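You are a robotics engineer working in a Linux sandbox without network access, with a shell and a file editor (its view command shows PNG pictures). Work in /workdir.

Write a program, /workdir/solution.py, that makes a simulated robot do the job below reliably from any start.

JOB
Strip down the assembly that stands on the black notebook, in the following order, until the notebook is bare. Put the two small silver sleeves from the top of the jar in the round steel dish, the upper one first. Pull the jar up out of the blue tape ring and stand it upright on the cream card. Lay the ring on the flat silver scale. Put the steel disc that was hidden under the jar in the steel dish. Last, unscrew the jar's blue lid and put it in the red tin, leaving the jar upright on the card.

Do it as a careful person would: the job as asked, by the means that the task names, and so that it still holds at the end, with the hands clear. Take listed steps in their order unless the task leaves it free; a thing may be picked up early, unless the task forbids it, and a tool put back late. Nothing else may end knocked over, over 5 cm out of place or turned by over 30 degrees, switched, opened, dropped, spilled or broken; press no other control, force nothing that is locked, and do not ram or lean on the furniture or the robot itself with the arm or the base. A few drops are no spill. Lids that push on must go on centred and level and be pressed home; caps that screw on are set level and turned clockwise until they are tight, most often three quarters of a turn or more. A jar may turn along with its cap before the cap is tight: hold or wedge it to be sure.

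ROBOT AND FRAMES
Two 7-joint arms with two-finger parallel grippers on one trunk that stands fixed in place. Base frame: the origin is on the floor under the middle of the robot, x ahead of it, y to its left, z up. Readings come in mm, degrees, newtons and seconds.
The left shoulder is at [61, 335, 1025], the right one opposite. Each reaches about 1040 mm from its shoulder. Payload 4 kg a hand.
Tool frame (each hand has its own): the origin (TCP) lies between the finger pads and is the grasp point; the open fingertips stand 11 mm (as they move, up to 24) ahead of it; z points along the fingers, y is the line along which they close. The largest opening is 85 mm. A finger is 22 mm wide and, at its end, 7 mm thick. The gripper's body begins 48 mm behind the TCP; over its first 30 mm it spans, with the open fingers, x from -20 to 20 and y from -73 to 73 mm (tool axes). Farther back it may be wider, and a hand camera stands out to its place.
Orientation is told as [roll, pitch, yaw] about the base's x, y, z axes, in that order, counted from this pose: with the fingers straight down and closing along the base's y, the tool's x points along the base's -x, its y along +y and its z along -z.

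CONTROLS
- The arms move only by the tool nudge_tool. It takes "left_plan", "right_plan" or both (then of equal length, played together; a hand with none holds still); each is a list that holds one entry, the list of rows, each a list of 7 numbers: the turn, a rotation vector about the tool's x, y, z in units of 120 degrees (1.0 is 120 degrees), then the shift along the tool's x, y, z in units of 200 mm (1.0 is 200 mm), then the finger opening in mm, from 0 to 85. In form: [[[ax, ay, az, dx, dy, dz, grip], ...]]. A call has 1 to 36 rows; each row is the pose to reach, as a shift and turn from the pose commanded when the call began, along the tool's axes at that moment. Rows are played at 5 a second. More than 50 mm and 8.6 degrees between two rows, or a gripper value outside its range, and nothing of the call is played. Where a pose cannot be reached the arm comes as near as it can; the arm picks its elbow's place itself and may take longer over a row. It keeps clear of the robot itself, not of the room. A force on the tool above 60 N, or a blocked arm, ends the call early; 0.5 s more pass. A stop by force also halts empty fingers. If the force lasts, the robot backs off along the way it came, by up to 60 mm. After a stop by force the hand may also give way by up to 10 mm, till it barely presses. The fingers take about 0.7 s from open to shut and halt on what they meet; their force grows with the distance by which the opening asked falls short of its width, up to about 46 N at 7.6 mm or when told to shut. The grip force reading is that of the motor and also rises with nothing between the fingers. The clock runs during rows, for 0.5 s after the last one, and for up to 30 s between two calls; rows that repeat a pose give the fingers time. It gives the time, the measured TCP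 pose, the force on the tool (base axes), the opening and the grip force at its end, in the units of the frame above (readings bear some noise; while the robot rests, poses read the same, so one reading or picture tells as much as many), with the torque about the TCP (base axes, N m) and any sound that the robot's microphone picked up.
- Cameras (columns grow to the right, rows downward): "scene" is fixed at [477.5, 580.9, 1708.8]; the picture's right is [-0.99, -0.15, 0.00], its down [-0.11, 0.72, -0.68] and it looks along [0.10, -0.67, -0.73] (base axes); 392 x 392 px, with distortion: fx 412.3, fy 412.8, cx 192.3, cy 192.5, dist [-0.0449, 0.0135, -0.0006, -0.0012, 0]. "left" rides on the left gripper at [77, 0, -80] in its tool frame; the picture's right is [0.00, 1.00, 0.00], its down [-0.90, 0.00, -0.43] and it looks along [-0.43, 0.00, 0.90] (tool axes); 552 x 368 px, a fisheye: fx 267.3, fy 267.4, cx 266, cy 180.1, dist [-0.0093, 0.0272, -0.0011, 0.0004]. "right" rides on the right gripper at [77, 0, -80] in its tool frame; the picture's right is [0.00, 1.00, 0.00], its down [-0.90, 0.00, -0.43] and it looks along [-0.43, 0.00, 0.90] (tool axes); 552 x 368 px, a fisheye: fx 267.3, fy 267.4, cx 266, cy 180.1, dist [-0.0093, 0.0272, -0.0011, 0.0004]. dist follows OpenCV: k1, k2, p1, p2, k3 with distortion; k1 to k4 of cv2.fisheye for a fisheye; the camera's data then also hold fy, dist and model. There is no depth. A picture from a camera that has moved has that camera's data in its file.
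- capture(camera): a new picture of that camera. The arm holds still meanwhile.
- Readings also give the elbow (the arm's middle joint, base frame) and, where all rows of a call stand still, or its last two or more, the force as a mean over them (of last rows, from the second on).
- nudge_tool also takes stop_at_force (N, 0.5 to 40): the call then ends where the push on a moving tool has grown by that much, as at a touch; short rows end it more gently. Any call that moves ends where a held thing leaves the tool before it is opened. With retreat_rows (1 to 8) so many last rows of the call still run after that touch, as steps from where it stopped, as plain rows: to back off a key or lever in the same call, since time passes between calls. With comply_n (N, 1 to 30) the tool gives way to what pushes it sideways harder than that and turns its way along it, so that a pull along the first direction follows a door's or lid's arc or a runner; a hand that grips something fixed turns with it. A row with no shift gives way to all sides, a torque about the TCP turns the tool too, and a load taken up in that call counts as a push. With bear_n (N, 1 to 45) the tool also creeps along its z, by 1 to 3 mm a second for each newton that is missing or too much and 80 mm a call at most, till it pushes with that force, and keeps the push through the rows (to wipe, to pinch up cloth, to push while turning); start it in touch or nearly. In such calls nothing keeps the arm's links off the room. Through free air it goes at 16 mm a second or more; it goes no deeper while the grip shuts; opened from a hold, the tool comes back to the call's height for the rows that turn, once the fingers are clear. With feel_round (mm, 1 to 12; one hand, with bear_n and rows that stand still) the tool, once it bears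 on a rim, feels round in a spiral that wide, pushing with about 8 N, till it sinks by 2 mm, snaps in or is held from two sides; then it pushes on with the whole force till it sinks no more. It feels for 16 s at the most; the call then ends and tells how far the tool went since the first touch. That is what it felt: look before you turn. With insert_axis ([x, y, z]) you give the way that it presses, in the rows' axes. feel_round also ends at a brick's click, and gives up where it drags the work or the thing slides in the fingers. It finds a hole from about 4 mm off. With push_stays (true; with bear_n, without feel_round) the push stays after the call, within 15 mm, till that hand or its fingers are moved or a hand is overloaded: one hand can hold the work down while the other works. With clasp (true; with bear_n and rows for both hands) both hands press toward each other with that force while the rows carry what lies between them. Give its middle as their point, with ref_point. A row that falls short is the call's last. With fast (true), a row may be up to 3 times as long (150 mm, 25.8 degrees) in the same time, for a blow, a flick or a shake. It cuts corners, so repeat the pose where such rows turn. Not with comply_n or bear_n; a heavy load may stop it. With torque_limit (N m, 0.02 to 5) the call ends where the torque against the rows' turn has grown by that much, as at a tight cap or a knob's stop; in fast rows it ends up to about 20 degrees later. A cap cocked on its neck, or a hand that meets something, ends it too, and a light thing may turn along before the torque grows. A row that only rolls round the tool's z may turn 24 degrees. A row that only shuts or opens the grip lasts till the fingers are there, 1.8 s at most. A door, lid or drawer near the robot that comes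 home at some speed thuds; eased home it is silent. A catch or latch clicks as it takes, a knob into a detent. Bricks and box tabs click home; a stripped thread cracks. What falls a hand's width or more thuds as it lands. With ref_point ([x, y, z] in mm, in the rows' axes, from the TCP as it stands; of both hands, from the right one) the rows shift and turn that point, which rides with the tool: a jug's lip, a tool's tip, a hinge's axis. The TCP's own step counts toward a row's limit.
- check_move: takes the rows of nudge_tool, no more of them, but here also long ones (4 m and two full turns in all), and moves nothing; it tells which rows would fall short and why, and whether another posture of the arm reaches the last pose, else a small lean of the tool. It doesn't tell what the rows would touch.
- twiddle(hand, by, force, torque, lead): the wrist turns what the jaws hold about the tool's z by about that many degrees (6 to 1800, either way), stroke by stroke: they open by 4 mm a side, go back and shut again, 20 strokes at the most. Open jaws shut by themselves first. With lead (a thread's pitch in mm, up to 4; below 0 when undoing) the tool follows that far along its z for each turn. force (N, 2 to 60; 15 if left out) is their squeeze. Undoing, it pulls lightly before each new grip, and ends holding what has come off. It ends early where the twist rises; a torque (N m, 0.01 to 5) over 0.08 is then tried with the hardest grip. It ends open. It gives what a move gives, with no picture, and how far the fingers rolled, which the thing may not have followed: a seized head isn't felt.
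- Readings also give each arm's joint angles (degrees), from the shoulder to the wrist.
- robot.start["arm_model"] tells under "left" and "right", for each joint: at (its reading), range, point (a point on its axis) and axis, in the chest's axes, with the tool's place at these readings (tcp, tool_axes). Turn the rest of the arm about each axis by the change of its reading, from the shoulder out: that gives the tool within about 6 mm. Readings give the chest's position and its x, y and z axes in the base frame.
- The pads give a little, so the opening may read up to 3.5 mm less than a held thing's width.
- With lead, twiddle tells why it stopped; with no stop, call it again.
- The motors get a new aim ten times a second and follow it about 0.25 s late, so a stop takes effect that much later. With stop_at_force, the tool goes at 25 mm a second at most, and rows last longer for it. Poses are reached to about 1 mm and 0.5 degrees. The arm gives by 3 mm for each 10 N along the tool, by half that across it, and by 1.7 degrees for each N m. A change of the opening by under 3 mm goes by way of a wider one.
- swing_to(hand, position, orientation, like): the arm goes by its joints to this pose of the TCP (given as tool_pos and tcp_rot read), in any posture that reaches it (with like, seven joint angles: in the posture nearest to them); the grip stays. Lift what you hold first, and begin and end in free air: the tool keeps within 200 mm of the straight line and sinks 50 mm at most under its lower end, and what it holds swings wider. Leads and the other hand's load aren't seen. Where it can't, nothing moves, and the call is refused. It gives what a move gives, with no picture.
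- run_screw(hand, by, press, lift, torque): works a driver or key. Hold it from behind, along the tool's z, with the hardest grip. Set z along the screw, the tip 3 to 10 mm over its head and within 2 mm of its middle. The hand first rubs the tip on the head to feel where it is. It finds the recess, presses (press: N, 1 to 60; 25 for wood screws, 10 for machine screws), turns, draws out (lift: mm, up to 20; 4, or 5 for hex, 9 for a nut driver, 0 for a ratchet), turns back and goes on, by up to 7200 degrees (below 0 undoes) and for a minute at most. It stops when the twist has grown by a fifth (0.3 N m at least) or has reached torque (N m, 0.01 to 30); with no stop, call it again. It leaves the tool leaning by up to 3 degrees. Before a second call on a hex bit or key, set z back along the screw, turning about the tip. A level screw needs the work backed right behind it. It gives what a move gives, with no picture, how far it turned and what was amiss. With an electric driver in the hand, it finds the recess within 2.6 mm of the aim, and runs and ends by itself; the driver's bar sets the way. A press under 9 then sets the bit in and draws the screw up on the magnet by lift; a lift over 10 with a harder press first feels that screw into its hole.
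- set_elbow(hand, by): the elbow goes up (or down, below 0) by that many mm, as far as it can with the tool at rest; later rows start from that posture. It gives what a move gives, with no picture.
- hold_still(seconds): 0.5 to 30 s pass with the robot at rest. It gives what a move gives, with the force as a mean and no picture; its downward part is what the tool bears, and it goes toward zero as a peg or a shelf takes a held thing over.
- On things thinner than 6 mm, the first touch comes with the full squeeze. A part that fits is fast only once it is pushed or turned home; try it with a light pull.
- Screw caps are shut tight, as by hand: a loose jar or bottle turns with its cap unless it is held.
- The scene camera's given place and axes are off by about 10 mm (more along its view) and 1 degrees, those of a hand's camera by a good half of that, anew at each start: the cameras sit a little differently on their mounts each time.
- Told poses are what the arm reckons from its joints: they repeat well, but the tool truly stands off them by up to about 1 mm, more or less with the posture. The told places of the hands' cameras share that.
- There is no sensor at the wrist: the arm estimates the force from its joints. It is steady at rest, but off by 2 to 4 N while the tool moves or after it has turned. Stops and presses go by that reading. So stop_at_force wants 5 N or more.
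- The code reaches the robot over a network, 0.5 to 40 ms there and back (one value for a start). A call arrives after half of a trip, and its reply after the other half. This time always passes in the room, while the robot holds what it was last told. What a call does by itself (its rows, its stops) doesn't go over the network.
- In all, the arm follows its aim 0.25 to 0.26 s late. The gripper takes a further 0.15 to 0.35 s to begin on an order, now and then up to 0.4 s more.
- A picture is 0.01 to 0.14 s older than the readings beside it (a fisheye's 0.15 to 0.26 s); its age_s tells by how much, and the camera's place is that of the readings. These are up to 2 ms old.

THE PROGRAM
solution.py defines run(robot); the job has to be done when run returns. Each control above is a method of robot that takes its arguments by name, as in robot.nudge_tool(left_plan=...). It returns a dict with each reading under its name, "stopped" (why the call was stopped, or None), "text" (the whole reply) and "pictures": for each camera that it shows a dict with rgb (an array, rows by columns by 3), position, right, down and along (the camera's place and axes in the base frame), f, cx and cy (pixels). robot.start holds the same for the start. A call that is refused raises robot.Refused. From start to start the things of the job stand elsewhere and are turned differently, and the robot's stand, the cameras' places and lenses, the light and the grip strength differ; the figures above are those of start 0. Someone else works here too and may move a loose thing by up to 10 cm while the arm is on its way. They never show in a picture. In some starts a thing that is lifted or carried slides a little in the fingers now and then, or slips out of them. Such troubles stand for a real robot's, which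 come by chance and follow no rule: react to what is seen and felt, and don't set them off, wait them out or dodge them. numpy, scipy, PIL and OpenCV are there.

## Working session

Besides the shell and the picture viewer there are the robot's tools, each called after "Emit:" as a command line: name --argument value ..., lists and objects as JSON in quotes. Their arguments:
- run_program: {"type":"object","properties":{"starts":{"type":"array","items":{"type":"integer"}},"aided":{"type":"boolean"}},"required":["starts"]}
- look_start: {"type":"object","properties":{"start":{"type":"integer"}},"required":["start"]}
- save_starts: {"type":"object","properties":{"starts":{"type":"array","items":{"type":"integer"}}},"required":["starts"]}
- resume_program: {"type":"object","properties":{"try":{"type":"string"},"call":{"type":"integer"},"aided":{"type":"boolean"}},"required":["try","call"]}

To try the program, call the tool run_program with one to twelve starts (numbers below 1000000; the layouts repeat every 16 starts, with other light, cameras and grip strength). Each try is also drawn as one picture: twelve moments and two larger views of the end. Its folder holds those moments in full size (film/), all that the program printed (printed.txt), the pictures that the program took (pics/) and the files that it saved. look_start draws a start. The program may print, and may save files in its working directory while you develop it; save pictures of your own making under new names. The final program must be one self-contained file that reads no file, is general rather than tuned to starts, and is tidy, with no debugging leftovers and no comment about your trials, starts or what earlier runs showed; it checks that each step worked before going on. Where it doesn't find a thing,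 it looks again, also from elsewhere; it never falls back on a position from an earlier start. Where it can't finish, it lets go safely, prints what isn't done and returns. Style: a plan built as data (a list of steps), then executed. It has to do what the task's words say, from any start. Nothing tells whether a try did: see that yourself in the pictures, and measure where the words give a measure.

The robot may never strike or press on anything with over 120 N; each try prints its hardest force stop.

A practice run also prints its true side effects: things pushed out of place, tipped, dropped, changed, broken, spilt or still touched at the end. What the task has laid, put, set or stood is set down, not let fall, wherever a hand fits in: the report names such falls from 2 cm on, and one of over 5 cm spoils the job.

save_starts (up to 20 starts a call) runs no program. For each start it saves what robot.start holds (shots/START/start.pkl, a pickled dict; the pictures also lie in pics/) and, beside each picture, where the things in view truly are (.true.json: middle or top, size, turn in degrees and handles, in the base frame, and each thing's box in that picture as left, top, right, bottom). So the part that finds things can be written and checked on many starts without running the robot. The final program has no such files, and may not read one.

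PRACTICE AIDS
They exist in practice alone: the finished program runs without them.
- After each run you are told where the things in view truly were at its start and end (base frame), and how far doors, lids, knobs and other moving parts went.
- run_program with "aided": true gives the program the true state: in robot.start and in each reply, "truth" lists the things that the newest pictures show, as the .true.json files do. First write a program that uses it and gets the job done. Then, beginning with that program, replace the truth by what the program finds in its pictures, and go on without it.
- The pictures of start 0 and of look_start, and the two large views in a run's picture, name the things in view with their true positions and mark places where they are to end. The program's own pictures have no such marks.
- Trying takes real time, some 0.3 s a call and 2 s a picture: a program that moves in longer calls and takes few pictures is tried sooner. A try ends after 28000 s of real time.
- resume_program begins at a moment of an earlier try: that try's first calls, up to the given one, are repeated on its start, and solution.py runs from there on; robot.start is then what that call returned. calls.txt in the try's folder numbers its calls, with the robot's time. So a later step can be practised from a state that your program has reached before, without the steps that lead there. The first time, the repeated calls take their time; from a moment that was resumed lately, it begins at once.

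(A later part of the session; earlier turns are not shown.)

```bash
cd /workdir && cat src/c_view.py
```

```text
# ------------------------------------------------------------------------------------------ seeing

class View:
    """A hand camera's picture, in which outlines are sought on level planes."""
    FAINT = 2.5             # slope of an edge that counts half, in grey levels a pixel
    LEAST_SEEN = 0.6        # an outline of which less is in sight counts for less

    def __init__(self, picture, mount, hidden):
        self.lens, self.rgb = picture, picture["rgb"].astype(np.float32)
        self.remount(mount)
        v, u = np.indices(self.rgb.shape[:2])
        self.clear = np.pad(np.hypot(u - picture["cx"], v - picture["cy"])[3:-3, 3:-3] < 0.52 * u.shape[1], 3)
        self.clear = self.clear.astype(np.uint8)
        self.clear = self.masked(hidden)
        colours = self.rgb[self.clear > 0]
        self.white = np.median(colours[colours.min(1) >= np.percentile(colours.min(1), 55)], axis=0)

    def remount(self, mount):
        """Correct the camera's told place by a shift and a turn in its own axes."""
        told = np.column_stack([self.lens[name] for name in ("right", "down", "along")])
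        self.origin = self.lens["position"] + told @ mount[:3]
        self.axes = told @ Rotation.from_rotvec(mount[3:], degrees=True).as_matrix()

    def masked(self, bodies):
        clear = self.clear.copy()
        for body in bodies:
            cv2.fillConvexPoly(clear, cv2.convexHull(self.pixels(body).round().astype(np.int32)), 0)
        return clear

    def only(self, mask):
        """The same view, leaving out all pixels but these."""
        view = copy(self)
        view.clear = self.clear & mask
        return view

    def past(self, bodies):
        return self.only(self.masked(bodies))

    def blues(self):
        return self.only(blue(np.moveaxis(self.rgb / self.white, -1, 0)))

    def detail(self):
        """The picture without its grain and its soft shadows."""
        return cv2.GaussianBlur(self.rgb, (0, 0), 1) - cv2.GaussianBlur(self.rgb, (0, 0), 8)

    def since(self, earlier):
        """The same view, leaving out what has not changed since an earlier picture from the same pose."""
        now, then, play = self.detail(), earlier.detail(), np.ones((5, 5), np.uint8)
        excess = np.maximum(now - cv2.dilate(then, play), cv2.erode(then, play) - now).mean(2).clip(0)
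        return self.only(cv2.dilate((cv2.blur(excess, (9, 9)) > 2.5).astype(np.uint8), play, iterations=5))

    def pixels(self, points):
        lens, q = self.lens, (points - self.origin) @ self.axes
        side = np.hypot(q[..., 0], q[..., 1]) + 1e-9
        angle = np.minimum(np.arctan2(side, q[..., 2]), 1.6)
        bent = angle * np.polyval([*lens["dist"][::-1], 1.0], angle ** 2) / side
        return (q[..., :2] * bent[..., None] * [lens["f"], lens["fy"]] + [lens["cx"], lens["cy"]]).astype(np.float32)

    def sample(self, points):
        """The colours at a sheet of points, and which of the points are in sight."""
        uv = self.pixels(points)
        return (cv2.remap(self.rgb, uv, None, cv2.INTER_CUBIC, borderMode=cv2.BORDER_REPLICATE),
                cv2.remap(self.clear, uv, None, cv2.INTER_NEAREST) > 0)

    def grain(self, point):
        return np.linalg.norm(point - self.origin) / self.lens["f"]

    def tint(self, points, percentile=50):
        """The colour along some points, as parts of the bench's colour."""
        colours, seen = self.sample(points[None])
        return np.percentile(colours[seen], percentile, axis=0) / self.white if seen.any() else np.zeros(3)

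    def search(self, outline, near, span):
        """The likeliest places, turns and scores of an outline on the level of near, within span of it."""
        cell = 1.15 * self.grain((at(self.origin, near[2]) + near) / 2)
        cell = cell if outline.round else max(cell, outline.size / 45)
        slant = (near - self.origin)[:2] / (self.origin - near)[2]
        half = int(outline.extent(slant) / cell) + 2
        nx, ny = (int(s / cell) + half + 1 for s in np.broadcast_to(span, 2))
        grid = np.stack(np.mgrid[-nx:nx + 1, -ny:ny + 1], -1) * cell + near[:2]
        image, seen = self.sample(lifted(grid, near[2]))
        if not seen.any():
            return
        image = cv2.GaussianBlur(image, (0, 0), 0.8)
        gx, gy = (cv2.Sobel(image, cv2.CV_32F, *order, scale=1 / 8) for order in ((0, 1), (1, 0)))
        if outline.shade:
            a, b = gx.mean(2) * outline.shade, gy.mean(2) * outline.shade
            weight = seen / np.sqrt(a * a + b * b + self.FAINT ** 2)
        else:
            a, b = (gx * gx - gy * gy).mean(2), (2 * gx * gy).mean(2)
            weight = seen / ((gx * gx + gy * gy).mean(2) + self.FAINT ** 2)
        fields = [field.astype(np.float32) for field in (a * weight, b * weight, seen)]
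        scores = []
        for points, normals in (outline.posed(yaw, slant) for yaw in outline.yaws):
            (i, j), (u, v) = (points / cell + half).round().astype(int).T, normals.T
            sums = []
            for field, part in zip(fields, (u, v, 1.0) if outline.shade else (u * u - v * v, 2 * u * v, 1.0)):
                kernel = np.zeros((2 * half + 1, 2 * half + 1), np.float32)
                np.add.at(kernel, (i, j), part / len(i))
                sums.append(cv2.filter2D(field, -1, kernel)[half:-half, half:-half])
            scores.append((sums[0] + sums[1]) / np.maximum(sums[2], self.LEAST_SEEN))
        best, turn, grid = np.max(scores, 0), np.argmax(scores, 0), grid[half:-half, half:-half]
        for _ in range(5):
            peak = np.unravel_index(best.argmax(), best.shape)
            if best[peak] < 0.2:
                break
            yield at(grid[peak], near[2]), outline.yaws[turn[peak]], float(best[peak])
            best[np.linalg.norm(grid - grid[peak], axis=-1) < max(0.3 * outline.size, 5)] = -1

    def tiles(self, outline, near, span):
        """The same for any span: tile by tile, where the outline's look changes within it."""
        span = np.broadcast_to(span, 2)
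        counts = np.maximum(np.ceil(span / outline.reach), 1).astype(int)
        for index in np.ndindex(*counts):
            offset = (2 * np.array(index) + 1 - counts) * span / counts
            yield from self.search(outline, near + at(offset, 0), span / counts)

    def slopes(self, outline, top, yaw, swell, steps):
        """How the picture changes across and along an outline at some steps off it, and what of it is in sight."""
        points, normals = spun(outline.points, yaw), spun(outline.normals, yaw)
        probes, cell = top[:2] + points[:, None] + normals[:, None] * (steps + swell)[:, None], self.grain(top)
        across, along = normals[:, None] * cell, spun(normals, 90)[:, None] * cell
        patch = [[self.sample(lifted(probes + i * across + j * along, top[2])) for j in (-1, 0, 1)] for i in (-1, 0, 1)]
        colours, seen = (np.array([[probe[k] for probe in row] for row in patch]) for k in (0, 1))
        return (colours[2] - colours[0]).mean(0) / 2, (colours[:, 2] - colours[:, 0]).mean(0) / 2, seen.all((0, 1, 3))

    def refine(self, outline, top, yaw):
        """Fit an outline to the nearby edges: its place, its turn and its excess size."""
        cell, swell = self.grain(top), 0.0
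        for reach in (3.5, 2.5, 2.0) if outline.round else (6.0, 3.0, 2.0):
            steps = np.arange(-reach, reach + 0.01, 0.25) * cell
            slope, _, seen = self.slopes(outline, top, yaw, swell, steps)
            slope = slope.mean(2) * outline.shade if outline.shade else np.sqrt((slope ** 2).mean(2))
            peak = slope.argmax(1)
            trust = seen * (peak > 0) * (peak < len(steps) - 1) * np.clip(slope.max(1) / self.FAINT - 0.5, 0, 1)
            lever = (spun(outline.points, 90) * outline.normals).sum(1)
            model = np.column_stack([spun(outline.normals, yaw), np.radians(lever), np.ones(len(lever))])
            prior, change = np.diag([0.05, 0.05, 0.01, 1.0]), np.zeros(4)
            for width in (reach, 1.0, 0.6, 0.4, 0.4):
                weight = trust / (1 + ((steps[peak] - model @ change) / (width * cell)) ** 2)
                change = np.linalg.solve(model.T @ (model * weight[:, None]) + prior,
                                         model.T @ (weight * steps[peak]) - prior[3] * swell)
            top, yaw, swell = top + at(change, 0), yaw + change[2], swell + change[3]
        return top, yaw, swell

    def rate(self, outline, top, yaw, swell):
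        """How well edges run along an outline, on the whole and on its worst side, up to 1."""
        across, along, seen = self.slopes(outline, top, yaw, swell, np.array([-0.75, 0, 0.75]) * self.grain(top))
        if outline.shade:
            across = np.maximum(across * outline.shade, 0)
        across, along = (across ** 2).mean(2), (along ** 2).mean(2)
        sharp = ((across - 3 * along) / (across + 3 * along + self.FAINT ** 2)).max(1).clip(0)
        hits, shown = (sharp * seen).reshape(4, -1).sum(1), seen.reshape(4, -1).sum(1)
        whole = hits.sum() / max(shown.sum(), self.LEAST_SEEN * len(seen))
        return (2 * whole + min((hit / count for hit, count in zip(hits, shown) if count > 12), default=0.0)) / 3

    def find(self, kind, near, span, least=GOOD):
        """The sightings of a kind of thing whose top is on the level of near, the best first."""
        found = []
        for top, yaw, quality in self.tiles(kind.outline, near, span):
            swell = 0.0
            if not kind.lying:
                top, yaw, swell = self.refine(kind.outline, top, yaw)
                quality = (quality + 2 * self.rate(kind.outline, top, yaw, swell)) / 3
            if quality < least or abs(swell) > 2 + 0.02 * kind.outline.size:
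                continue
            if kind.floor:
                floor = self.refine(kind.floor, top - UP * kind.hollow, 0.0)
                top = at(floor[0], top[2]) if gap(floor[0], top) < 3.5 and self.rate(kind.floor, *floor) > 0.3 else top
            place = Place(kind, top, yaw, quality, self, (top - self.origin) @ self.axes)
            face, middle, around = place.edge(kind.inset), place.edge(0.18), place.edge(1.2)
            if kind.looks(self.tint(face), self.tint(middle, 15), self.tint(around)):
                found.append(place)
        return sorted(found, key=lambda place: -place.quality)

    def sweep(self, kind, level, least=GOOD):
        """The sightings on a level anywhere on the part of the bench that lies before the camera."""
        return self.find(kind, at((BENCH_FRONT + 230, self.origin[1]), level), (230, 380), least)

    def blotches(self, kind):
        """Where what is left of the view has the size of a thing, which may lie too askew to show its outline."""
        grid = np.stack(np.mgrid[BENCH_FRONT:880:3, -380:380:3], -1) + [0, self.origin[1]]
        patches, count = label(binary_opening(self.sample(lifted(grid, BENCH + 30))[1], iterations=2))
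        circles = [cv2.minEnclosingCircle(grid[patches == k + 1].astype(np.float32)) for k in range(count)]
        return [Place(kind, at(middle, BENCH + kind.height)) for middle, radius in circles
                if 0.7 < radius / kind.outline.size < 1.4]

    def beside(self, kind, vessel, others):
        """Where sharp edges show on the bench next to a vessel, as of a thing that stands on edge against it."""
        spokes = np.stack([vessel.edge(scale) for scale in np.linspace(1.1, 1.7, 20)]) - UP * 10
        colours, seen = self.past([vessel.body()]).sample(spokes)
        bare = np.all([seen, spokes[..., 0] < vessel.top[0] + 30, *(other.outside(spokes) > 14 for other in others)], 0)
        slopes = np.hypot(*np.gradient(cv2.GaussianBlur(colours.mean(2), (0, 0), 0.7))) / self.white.mean()
        busy = gaussian_filter1d((slopes * binary_erosion(bare)).mean(0), 4, mode="wrap")
        top = at(spokes[7, busy.argmax()], BENCH + kind.height)
        return [Place(kind, top, quality=GOOD + 0.08)] if busy.max() > 0.03 else []


def fit_mount(views, tracks):
    """The camera's mount that makes the sightings of each landmark meet, and how far they still miss."""
    def misses(mount):
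        for view in views:
            view.remount(mount)
        parts = [mount[:3] / 6, mount[3:] / 0.6]
        for track in tracks:
            points = np.array([place.revised().top[:2] for place in track])
            heights = np.array([place.view.origin[2] - place.top[2] for place in track])
            blur = 0.3 + np.array([place.ray @ place.ray for place in track]) / heights / 600
            parts.append(((points - np.average(points, 0, blur ** -2)) / blur[:, None]).ravel())
        return np.concatenate(parts)

    mount = least_squares(misses, np.zeros(6), loss="soft_l1").x
    return mount, float(np.median(np.abs(misses(mount)[6:])))


def agreed(sightings, tolerance):
    """The sighting that other pictures bear out best, if they do."""
    def support(place):
        close = [other for other in sightings if gap(other.top, place.top) < tolerance]
        views = {other.view for other in close}
        return sum(max(other.quality for other in close if other.view is view) for view in views)

    best = max(sightings, key=lambda place: support(place) + place.quality, default=None)
    return best if best and support(best) > 1.0 else None
```

```bash
cd /workdir && cat src/d_hand.py && sed -n 1,330p src/e_job.py
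```

```text
# ------------------------------------------------------------------------------------------ moving

@dataclass(frozen=True)
class Load:
    """A thing in the fingers."""
    name: str
    source: Place
    grasp: Pose
    body: np.ndarray        # in tool axes


class Hand:
    """One arm with its gripper and camera."""
    EASY_JOINTS = [15, 13, 33, 80, -16, 63, 20]     # a posture at rest that is far from all joints' ends

    def __init__(self, robot, side):
        self.robot, self.side, self.reply = robot, side, robot.start
        self.sign = 1 if side == "left" else -1
        model = robot.start["arm_model"][side]
        joints = np.array(model["point"])
        self.shoulder = np.array(robot.start["chest position"]) + joints[1]
        self.upper, self.fore = np.linalg.norm(joints[3] - joints[1]), np.linalg.norm(joints[5] - joints[3])
        self.length = np.linalg.norm(model["tcp"] - joints[5])
        self.aim = self.measured()
        self.pose = Pose(self.aim[0], -self.sign * (-self.sign * bearing(self.aim[1][:, 0]) % 360), 0)
        self.rest = Pose([600, 400 * self.sign, 1150], 0, 27)
        self.opening, self.load, self.mount, self.view = OPEN, None, np.zeros(6), None
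        self.lookouts = {}      # the view from each pose of the survey

    def reading(self, name):
        return self.reply[f"{self.side}_{name}"]

    @property
    def width(self):
        return self.reading("grip_width")

    def measured(self):
        turn = Rotation.from_euler("xyz", self.reading("tcp_rot"), degrees=True).as_matrix()
        return np.array(self.reading("tool_pos"), float), turn @ np.diag([-1.0, 1.0, -1.0])

    def radial(self, point):
        return bearing(point - self.shoulder)

    def facing(self, heading, point):
        """The same heading, counted from the arm's own direction to the point."""
        return self.radial(point) + (heading - self.radial(point) + 180) % 360 - 180

    def reaches(self, pose):
        """Whether the arm is long enough and the wrist bends far enough for the pose."""
        wrist = pose.p - self.length * pose.axes[:, 2] - self.shoulder
        span = np.linalg.norm(wrist)
        if not 270 < span < self.upper + self.fore - 12 or abs(pose.heading - self.radial(pose.p)) > 135:
            return False
        bend = np.arccos((span ** 2 + self.fore ** 2 - self.upper ** 2) / (2 * span * self.fore))
        dip = np.arcsin(wrist[2] / span) - bend
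        forearm = way(bearing(wrist)) * np.cos(dip) + UP * np.sin(dip)
        return forearm @ pose.axes[:, 2] > np.cos(np.radians(110))

    def within_reach(self, pose):
        """The pose, drawn toward the shoulder as far as is needed to reach it."""
        nearer = (pose + -way(self.radial(pose.p)) * back for back in range(0, 300, 10))
        return next(filter(self.reaches, nearer), pose)

    def parts(self, opening):
        return finger_parts(opening) + ([self.load.body] if self.load else [])

    def play(self, poses, **options):
        """Run one call of rows and tell whether the hand arrived."""
        origin, frame = self.aim
        rows = [[*(Rotation.from_matrix(frame.T @ pose.axes).as_rotvec(degrees=True) / 120).tolist(),
                 *(frame.T @ (pose.p - origin) / 200).tolist(), float(self.opening)] for pose in poses]
        self.reply = self.robot.nudge_tool(**{f"{self.side}_plan": [rows]}, **options)
        (p, axes), last = self.measured(), poses[-1]
        off = Rotation.from_matrix(last.axes.T @ axes).as_rotvec()
        arrived = not self.reply["stopped"] and np.linalg.norm(p - last.p) < 6 and np.linalg.norm(off) < 0.06
        if arrived:
            # A little of the reading goes into the aim, so that rounding does not add up.
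            self.aim = last.p + (p - last.p) / 4, last.axes @ Rotation.from_rotvec(off / 4).as_matrix()
            self.pose = last
        else:
            near = min([self.pose, *poses], key=lambda q: np.linalg.norm(q.p - p) + 100 * np.linalg.norm(q.axes - axes))
            self.aim, self.pose = (p, axes), Pose(p, near.heading, near.tilt)
        if self.load and not arrived:
            self.reply = {**self.robot.hold_still(seconds=0.7), "stopped": self.reply["stopped"]}
        if self.load and not self.holds():
            raise Trouble(f"the {self.load.name} slipped out of the fingers")
        return arrived

    def holds(self):
        return self.width > 0.6 * self.load.source.kind.grip.width

    def go(self, *stops, step=35.0, **options):
        poses = [self.pose]
        for stop in stops:
            poses += poses[-1].line_to(stop, step, 7.5)
        return all(self.play(poses[i:i + 36], **options) for i in range(1, len(poses), 36))

    def move(self, *stops, **options):
        if not self.go(*stops, **options):
            raise Trouble(f"the {self.side} hand did not get through ({self.reply['stopped'] or 'out of reach'})")

    def feel(self, pose, step=5.0, force=8):
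        """Go toward a pose until the hand touches something, and tell how much of the way is left."""
        self.go(pose, step=step, stop_at_force=force)
        return np.linalg.norm(self.pose.p - pose.p)

    def settle(self):
        """At rest, swing the arm into the easy posture if it is far from it."""
        if np.abs(np.subtract(self.reading("joint angles"), self.EASY_JOINTS)).max() > 35:
            self.reply = self.robot.swing_to(hand=self.side, position=list(self.reading("tool_pos")),
                                             orientation=list(self.reading("tcp_rot")), like=self.EASY_JOINTS)
            self.aim = self.measured()

    def fingers(self, opening):
        self.opening = opening
        self.play([self.pose] * 2)
        return self.width

    def squeeze(self, width):
        self.fingers(0)
        self.confirm(width)

    def confirm(self, width):
        if abs(self.width - width) > 4:
            raise Trouble(f"the {self.side} hand closed to {self.width:.0f} mm, not {width:.0f} mm")

    def hold(self, name, place):
        self.load = Load(name, place, self.pose, (place.body() - self.pose.p) @ self.pose.axes)

    def look(self):
        self.reply = self.robot.hold_still(seconds=0.5)
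        picture = self.robot.capture(camera=self.side)["pictures"][self.side]
        p, axes = self.measured()
        self.view = View(picture, self.mount, [p + part @ axes.T for part in self.parts(self.width)])
        return self.view


# ------------------------------------------------------------------------------------------ the job

LOOKOUTS = ((600, 150, 1150), (570, 280, 1130), (600, 420, 1130), (630, 520, 1130), (660, 140, 1130), (520, 430, 1160))
ORBIT = ((0, 25, 80), (-50, 30, 0), (0, 38, 0), (50, 30, 0), (0, 18, 0), (0, 25, -80))     # turn, tilt, aside
GLANCES = ((0, 0, 0), (0, 0, 70), (0, 90, 70), (0, -90, 70))    # from where to look again, as at a glare
NUDGES = ((0, 0), (3, 0), (-3, 0), (0, 3), (0, -3), (0, 0))     # ahead and aside of a spot, until a load fits in
CLEARANCE = 14.0            # kept above things on the way
NOOK = 26.8                 # a sleeve at the dish's wall stands this far from the middle
NOOK_ANGLE = 54.0           # between two sleeves side by side at the wall
DISC_SHIFT = 11.5           # the disc lies this far from the dish's middle, away from the sleeves
PAN_SHIFT = 18.0            # the scale's pan lies this far behind its middle


def cheapest(options):
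    """The choice of least cost among (cost, choice) pairs, with its cost."""
    return min(options, key=lambda option: option[0])


class Job:
    def __init__(self, robot):
        self.robot, self.bench = robot, Bench()
        self.hands = Hand(robot, "left"), Hand(robot, "right")

    # Postures and ways

    def strain(self, hand, poses, opening, *without):
        """How far the hand would stick into things, or out of the free room, at these poses."""
        if not all(map(hand.reaches, poses)):
            return np.inf
        shape = np.vstack([HAND_BODY, *finger_parts(opening)])
        points = np.vstack([pose.carry(shape) for pose in poses])
        return max(points[:, 0].max() - self.bench.span()[1], 0) + self.bench.lift_needed(points, 3, *without)

    def cramped(self, pose, opening, *without):
        """Whether something stands in the fingers' way at this pose."""
        return self.bench.lift_needed(pose.carry(np.vstack(finger_parts(opening))), 4, *without) > 8

    def posture(self, hand, kind, top, heading, tilt, firmness, *without):
        """The best pose that grips a thing at this top, near the given heading, with its cost."""
        def cost(pose):
            above = pose.moved(up=max(kind.grip.depth, 30) + CLEARANCE)
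            if not hand.reaches(above.moved(back=-8)):
                return np.inf
            strain = self.strain(hand, [pose, above], kind.grip.wide, *without)
            cramped = self.cramped(pose, kind.grip.wide, *without)
            return firmness * abs(pose.heading - heading) + 2 * strain + 200 * cramped

        poses = [kind.grasp(top, heading + turn, tilt) for turn in range(-90, 91, 15)]
        return cheapest((cost(pose), pose) for pose in poses)

    def vantage(self, hand, point, distance=165.0, heading=None):
        """A pose from which the camera looks at a point."""
        heading = hand.radial(point) if heading is None else heading
        poses = [aimed(LENS + SIGHT * distance, point, heading, tilt) for tilt in range(25, 56, 5)]
        return hand.within_reach(min(poses, key=lambda pose: pose.tilt + 2 * self.strain(hand, [pose], OPEN)))

    def course(self, hand, *stops):
        """The poses of a way through the stops, raised where that is needed to clear all things."""
        shape, line = np.vstack([HAND_BODY, *hand.parts(max(hand.width, hand.opening))]), [stops[0]]
        for stop in stops[1:]:
            line += line[-1].line_to(stop, 30, 7.4)
        heights = [pose.p[2] + self.bench.lift_needed(pose.carry(shape), CLEARANCE) for pose in line]
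        raised = zip([*line, line[-1]], [*maximum_filter1d(heights, 3), heights[-1]])
        return [pose.moved(up=height - pose.p[2]) for pose, height in raised]

    def peril(self, hand, poses):
        """How far a load would hang over the bench's edge at these poses, or the hand be strained."""
        overhang = max(self.bench.span()[0] + 25 - min(pose.p[0] for pose in poses), 0)
        return 3 * overhang + 2 * self.strain(hand, poses, hand.width)

    def travel(self, hand, goal, opening=None):
        """Go to a pose, or as near above it as is clear. A load goes low, and round tall things if it can."""
        hand.opening = opening or hand.opening
        if not hand.load:
            return hand.move(*self.course(hand, hand.pose, goal))
        start, options = hand.pose.moved(up=min(goal.p[2] - hand.pose.p[2], 0)), []
        for detour in sorted(range(-120, 151, 30), key=abs):
            bends = [start.toward(goal, part) + [detour, 0, 0] for part in (0.2, 0.8) if detour]
            poses = self.course(hand, start, *bends, goal)
            options.append((max(pose.p[2] for pose in poses) + abs(detour) / 10 + self.peril(hand, poses), poses))
        hand.move(*cheapest(options)[1])

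    def park(self, hand):
        if hand.pose.p.tolist() != hand.rest.p.tolist():
            self.travel(hand, hand.rest, OPEN)
            hand.settle()

    def hand_for(self, goal):
        """The hand on the goal's side of the notebook; the other one gets out of its way."""
        hand, other = self.hands if self.bench[goal].top[1] > self.bench["notebook"].top[1] else self.hands[::-1]
        self.park(other)
        return hand

    # Finding things

    def unfold(self):
        for hand in self.hands:
            hand.move(Pose([430, 300 * hand.sign, 1180], -90 * hand.sign, 0), hand.rest)
            hand.settle()

    def scout(self, names, find, tolerance, rounds):
        """Take pictures from some lookouts, and from more until several agree on each of the things."""
        sightings = {name: [] for name in names}
        for done, (x, y, z) in enumerate(LOOKOUTS, 1):
            for hand in self.hands:
                lookout = x, y * hand.sign, z
                self.travel(hand, Pose(lookout, 0, 27))
                hand.lookouts[lookout] = hand.look()
                for name in names:
                    sightings[name] += find(hand.view, name)
            places = {name: agreed(sightings[name], tolerance) for name in names}
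            if done >= rounds and all(places.values()):
                return self.bench.update(places)
        raise Trouble("cannot find the " + ", ".join(name for name in names if not places[name]))

    def find_assembly(self):
        """Find the ring. The cameras' heights are not known well yet, so it is sought on three levels."""
        level = BENCH + KINDS["notebook"].height + KINDS["ring"].height

        def find(view, name):
            return [place for error in (-17, 0, 17) for place in view.sweep(KINDS[name], level + error, least=0.42)]

        self.scout(["ring"], find, tolerance=50, rounds=1)
        self.stack_up(at(self.bench["ring"].top, level))

    def stack_up(self, top):
        """Note the ring with this top, and the things that stand on each other inside it."""
        self.bench["ring"] = Place(KINDS["ring"], top)
        level = self.bench["ring"].base
        for name in STACK:
            level += KINDS[name].height
            self.bench[name] = Place(KINDS[name], at(top, level))

    def calibrate(self):
        """Find the assembly, and learn from pictures taken round it how each camera sits on its mount."""
        self.find_assembly()
        for hand, other in (self.hands[::-1], self.hands):
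            self.park(other)
            middle, views = self.bench["jar"].top, []
            for turn, tilt, aside in ORBIT:
                pose = aimed(LENS + SIGHT * 210 + [0, aside * hand.sign, 0], middle, hand.radial(middle) + turn, tilt)
                self.travel(hand, hand.within_reach(pose))
                views.append(hand.look())
            for names in (["upper sleeve"], ["upper sleeve", "ring"]):
                tracks = [[found for view in views for found in view.find(place.kind, place.top, 50, least=0.5)[:1]]
                          for place in map(self.bench.get, names)]
                hand.mount, miss = fit_mount(views, tracks) if min(map(len, tracks)) > 3 else (np.zeros(6), np.inf)
            if miss > 0.6:
                raise Trouble(f"the {hand.side} camera's pictures of the assembly do not agree")
            self.stack_up(np.median([place.revised().top for place in tracks[1]], axis=0))

    def find_goals(self):
        def find(view, name):
            found = view.sweep(KINDS[name], BENCH + KINDS[name].height)
            return [place for place in found if (gap(place.top, self.bench["ring"].top) < 70) == (name == "notebook")]

        self.scout(FURNISHINGS, find, tolerance=12, rounds=3)

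    def borne(self, name, kind, find, within=np.inf):
        """What a search finds of a thing on the levels that may bear it, within some way of where it was."""
        bearers = [place for place in self.bench.others(name) if place.outside(self.bench[name].top) < within]
        levels = {BENCH, *(round(place.level_for(kind)) for place in bearers)}
        return [place for level in levels for place in find(level + kind.height) if self.bench.admits(name, place)]

    def sight(self, view, name):
        """The thing in this picture, in the neighbourhood where it is believed to be."""
        believed, twins, found = self.bench[name], self.bench.twins(name), []
        loose = name not in FURNISHINGS and self.bench.stack(name) == [name]

        def merit(place):
            return place.quality - min(gap(place.top, believed.top), 30) / 200

        def round_about(kind, span, least):
            def find(level):
                return view.find(kind, at(believed.top, level), span, least)

            if loose:
                return self.borne(name, kind, find, within=span)
            return [] if kind.lying else find(believed.base + kind.height)

        if name not in VESSELS:
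            view = view.past([self.bench[other].body() for other in self.bench.contents(name)])
        for kind in believed.kind.forms:
            if kind.lying:
                found += round_about(kind, 35, kind.least)
            else:
                found += view.find(kind, at(believed.top, believed.base + kind.height), 12, kind.least)
                found += round_about(kind, 130, GOOD)
        for vessel in () if found or twins else self.bench.vessels_at(name, within=5):
            for level in np.arange(self.bench[vessel].surface, self.bench[vessel].top[2], 10):
                found += view.find(believed.kind, at(believed.top, level + believed.kind.height), 30)
        found = [place for place in found if all(np.linalg.norm(place.top - twin.top) > 14 for twin in twins)]
        return max(found, key=merit, default=None)

    def recheck_vessels(self, view, name):
        """Note where the vessels next to a thing are, since it may have knocked them aside, and name them."""
        vessels = [] if name in FURNISHINGS else self.bench.vessels_at(name, within=60)
        for vessel in vessels:
            self.bench.shift(vessel, self.sight(view, vessel) or self.bench[vessel])
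        return vessels

    def seek(self, hand, name, lookout):
        """The sightings of a thing from a lookout, the likeliest first."""
        self.travel(hand, Pose(lookout, 0, hand.pose.tilt if hand.load else 27), None if hand.load else OPEN)
        vessels = self.recheck_vessels(hand.look(), name)
        believed, view = self.bench[name], hand.view.past([twin.body() for twin in self.bench.twins(name)])
        if believed.lost:
            found = [replace(believed, quality=0.5)]
        else:
            found = [] if believed.kind.lying else view.sweep(believed.kind, believed.top[2])
        for kind in () if name in FURNISHINGS else believed.kind.forms:
            changes = view.since(hand.lookouts[lookout])
            found += self.borne(name, kind, lambda level: changes.sweep(kind, level, FAIR))
            found += [] if kind.lying else self.borne(name, kind, lambda level: view.sweep(kind, level))
        if believed.kind.looks is blue:
            blues = [place.body() for place in self.bench.others(name) if place.kind.looks is blue]
            found += view.past(blues).blues().blotches(believed.kind)
        elif believed.kind.flat and all(place.quality < 0.7 for place in found):
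            for vessel in vessels:
                self.travel(hand, self.vantage(hand, self.bench[vessel].top - way(hand.radial(believed.top)) * 25, 180))
                self.recheck_vessels(hand.look(), name)
                found += hand.view.beside(believed.kind, self.bench[vessel], self.bench.others(name, vessel))
        return sorted(found, key=lambda place: gap(place.top, believed.top) / 2000 - place.quality)

    def leads(self, hand, name):
        """The places where a thing may be: where it was, and then where it shows from one lookout or another."""
        believed = self.bench[name]
        tried = [] if believed.lost else [believed]
        yield from tried
        beside = believed.top[1] - (2 * hand.load.source.kind.grip.aside if hand.load else 0)
        for lookout in sorted(hand.lookouts, key=lambda lookout: abs(lookout[1] - beside)):
            fresh = (place for place in self.seek(hand, name, lookout)
                     if all(np.linalg.norm(place.top - other.top) > 8 for other in tried))
            for place in islice(fresh, 2):
                tried.append(place)
                yield place

    def glance(self, hand, name, pose):
        """A sighting of a thing from this pose, or else from one above or beside it."""
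        for shift in GLANCES:
            self.travel(hand, hand.within_reach(pose + shift) if any(shift) else pose, None if hand.load else OPEN)
            if found := self.sight(hand.look(), name):
                return found
        return None

    def follow(self, hand, name, stand):
        """Look at a thing from close by until it shows where it is believed to be, and tell whether it did."""
        for _ in range(4):
            believed = self.bench[name]
            found = self.glance(hand, name, stand() if stand else self.vantage(hand, believed.top))
            if not found:
                break
            self.bench.shift(name, found)
            if gap(found.top, believed.top) < 12:
                return True
        return False

    def heel_at(self, hand, name, point, stroke):
        """The easiest pose from which the shut fingers make a stroke at a thing, beginning at a point."""
        starts = [aimed(HEEL, point, hand.radial(point) + turn, tilt)
                  for turn in (0, 40, -40, 80, -80) for tilt in range(15, 46, 5)]
        return min(starts, key=lambda pose: pose.tilt + 2 * self.strain(hand, [pose, pose + stroke], 0, name))

    def drag(self, hand, name, shift):
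        """Press the shut fingers on a thing and drag it along."""
        place = self.bench[name]
        start = self.heel_at(hand, name, place.top + way(bearing(shift)) * place.kind.grip.aside, shift)
        hand.opening = 0
        self.travel(hand, start.moved(up=40))
        hand.feel(start.moved(up=4.5 - place.kind.height), step=2, force=6)
        pressed = hand.pose.moved(up=-2.5)
        hand.go(pressed, pressed + shift, step=3)
        hand.move(hand.pose.moved(up=35), step=12)
        self.bench[name] = replace(place, top=place.top + shift)

    def unprop(self, hand, name):
        """If a fallen thing leans on the edge of another, push it off so that it lies flat."""
        place, prop = self.bench[name], self.bench.prop(name)
        if hand.load or not prop:
            return
        radius, steep = place.kind.outline.size, max(prop.top[2] - place.top[2], 0)
        out = max(map(way, range(0, 360, 10)), key=lambda out: prop.outside(place.top + out * 5))
        shift = out * (radius + 8 + steep - prop.outside(place.top))
        behind, stroke = at(place.top, prop.top[2] + 3.5) - out * (radius + 22), shift + out * (14 + steep)
        start = self.heel_at(hand, name, behind, stroke)
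        hand.opening = 0
        self.travel(hand, start.moved(up=45))
        hand.feel(start, force=6)
        hand.feel(hand.pose + stroke, force=10)
        hand.move(hand.pose + (UP * 45 - out * 10), step=12)
        self.bench[name] = replace(place, top=place.top + shift)

    def locate(self, hand, name, stand=None):
        """Make sure where a thing is, following it if it has moved."""
        for lead in self.leads(hand, name):
            before = Bench(self.bench)
            self.bench.shift(name, lead)
            self.unprop(hand, name)
            if self.follow(hand, name, stand):
                return
            self.bench.update(before)
        raise Trouble(f"cannot find the {name}")

    def arrived(self, name, goal):
        if name not in self.bench.contents(goal):
            return False
        place, target = self.bench[name], self.bench[goal]
        on_floor = target.kind.hollow > 0 and place.base < target.surface + 3
        return on_floor or gap(place.top, self.spot(name, goal)) < target.kind.outline.half.min() / 4

    def check(self, hand, name, goal):
        """See that a thing is in or on its goal."""
        distance = max(165, 2.0 * self.bench[goal].kind.outline.size)
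        self.locate(hand, goal, lambda: self.vantage(hand, self.bench[name].top, distance))
        for other in [other for other in self.bench.contents(goal) if other != name] + [name]:
            if found := self.sight(hand.view, other):
                self.bench[other] = found
            elif other == name:
                self.locate(hand, name)
        if not self.arrived(name, goal):
            raise Trouble(f"the {name} is not in its place")

    # Taking things and putting them down

    def crowding(self, name, goal):
        """The heading from what else lies in the goal toward the goal's middle, if anything does."""
        tops = [self.bench[other].top for other in self.bench.contents(goal) if other != name]
        return bearing(self.bench[goal].top - np.mean(tops, 0)) if tops else None

    def spot(self, name, goal):
```

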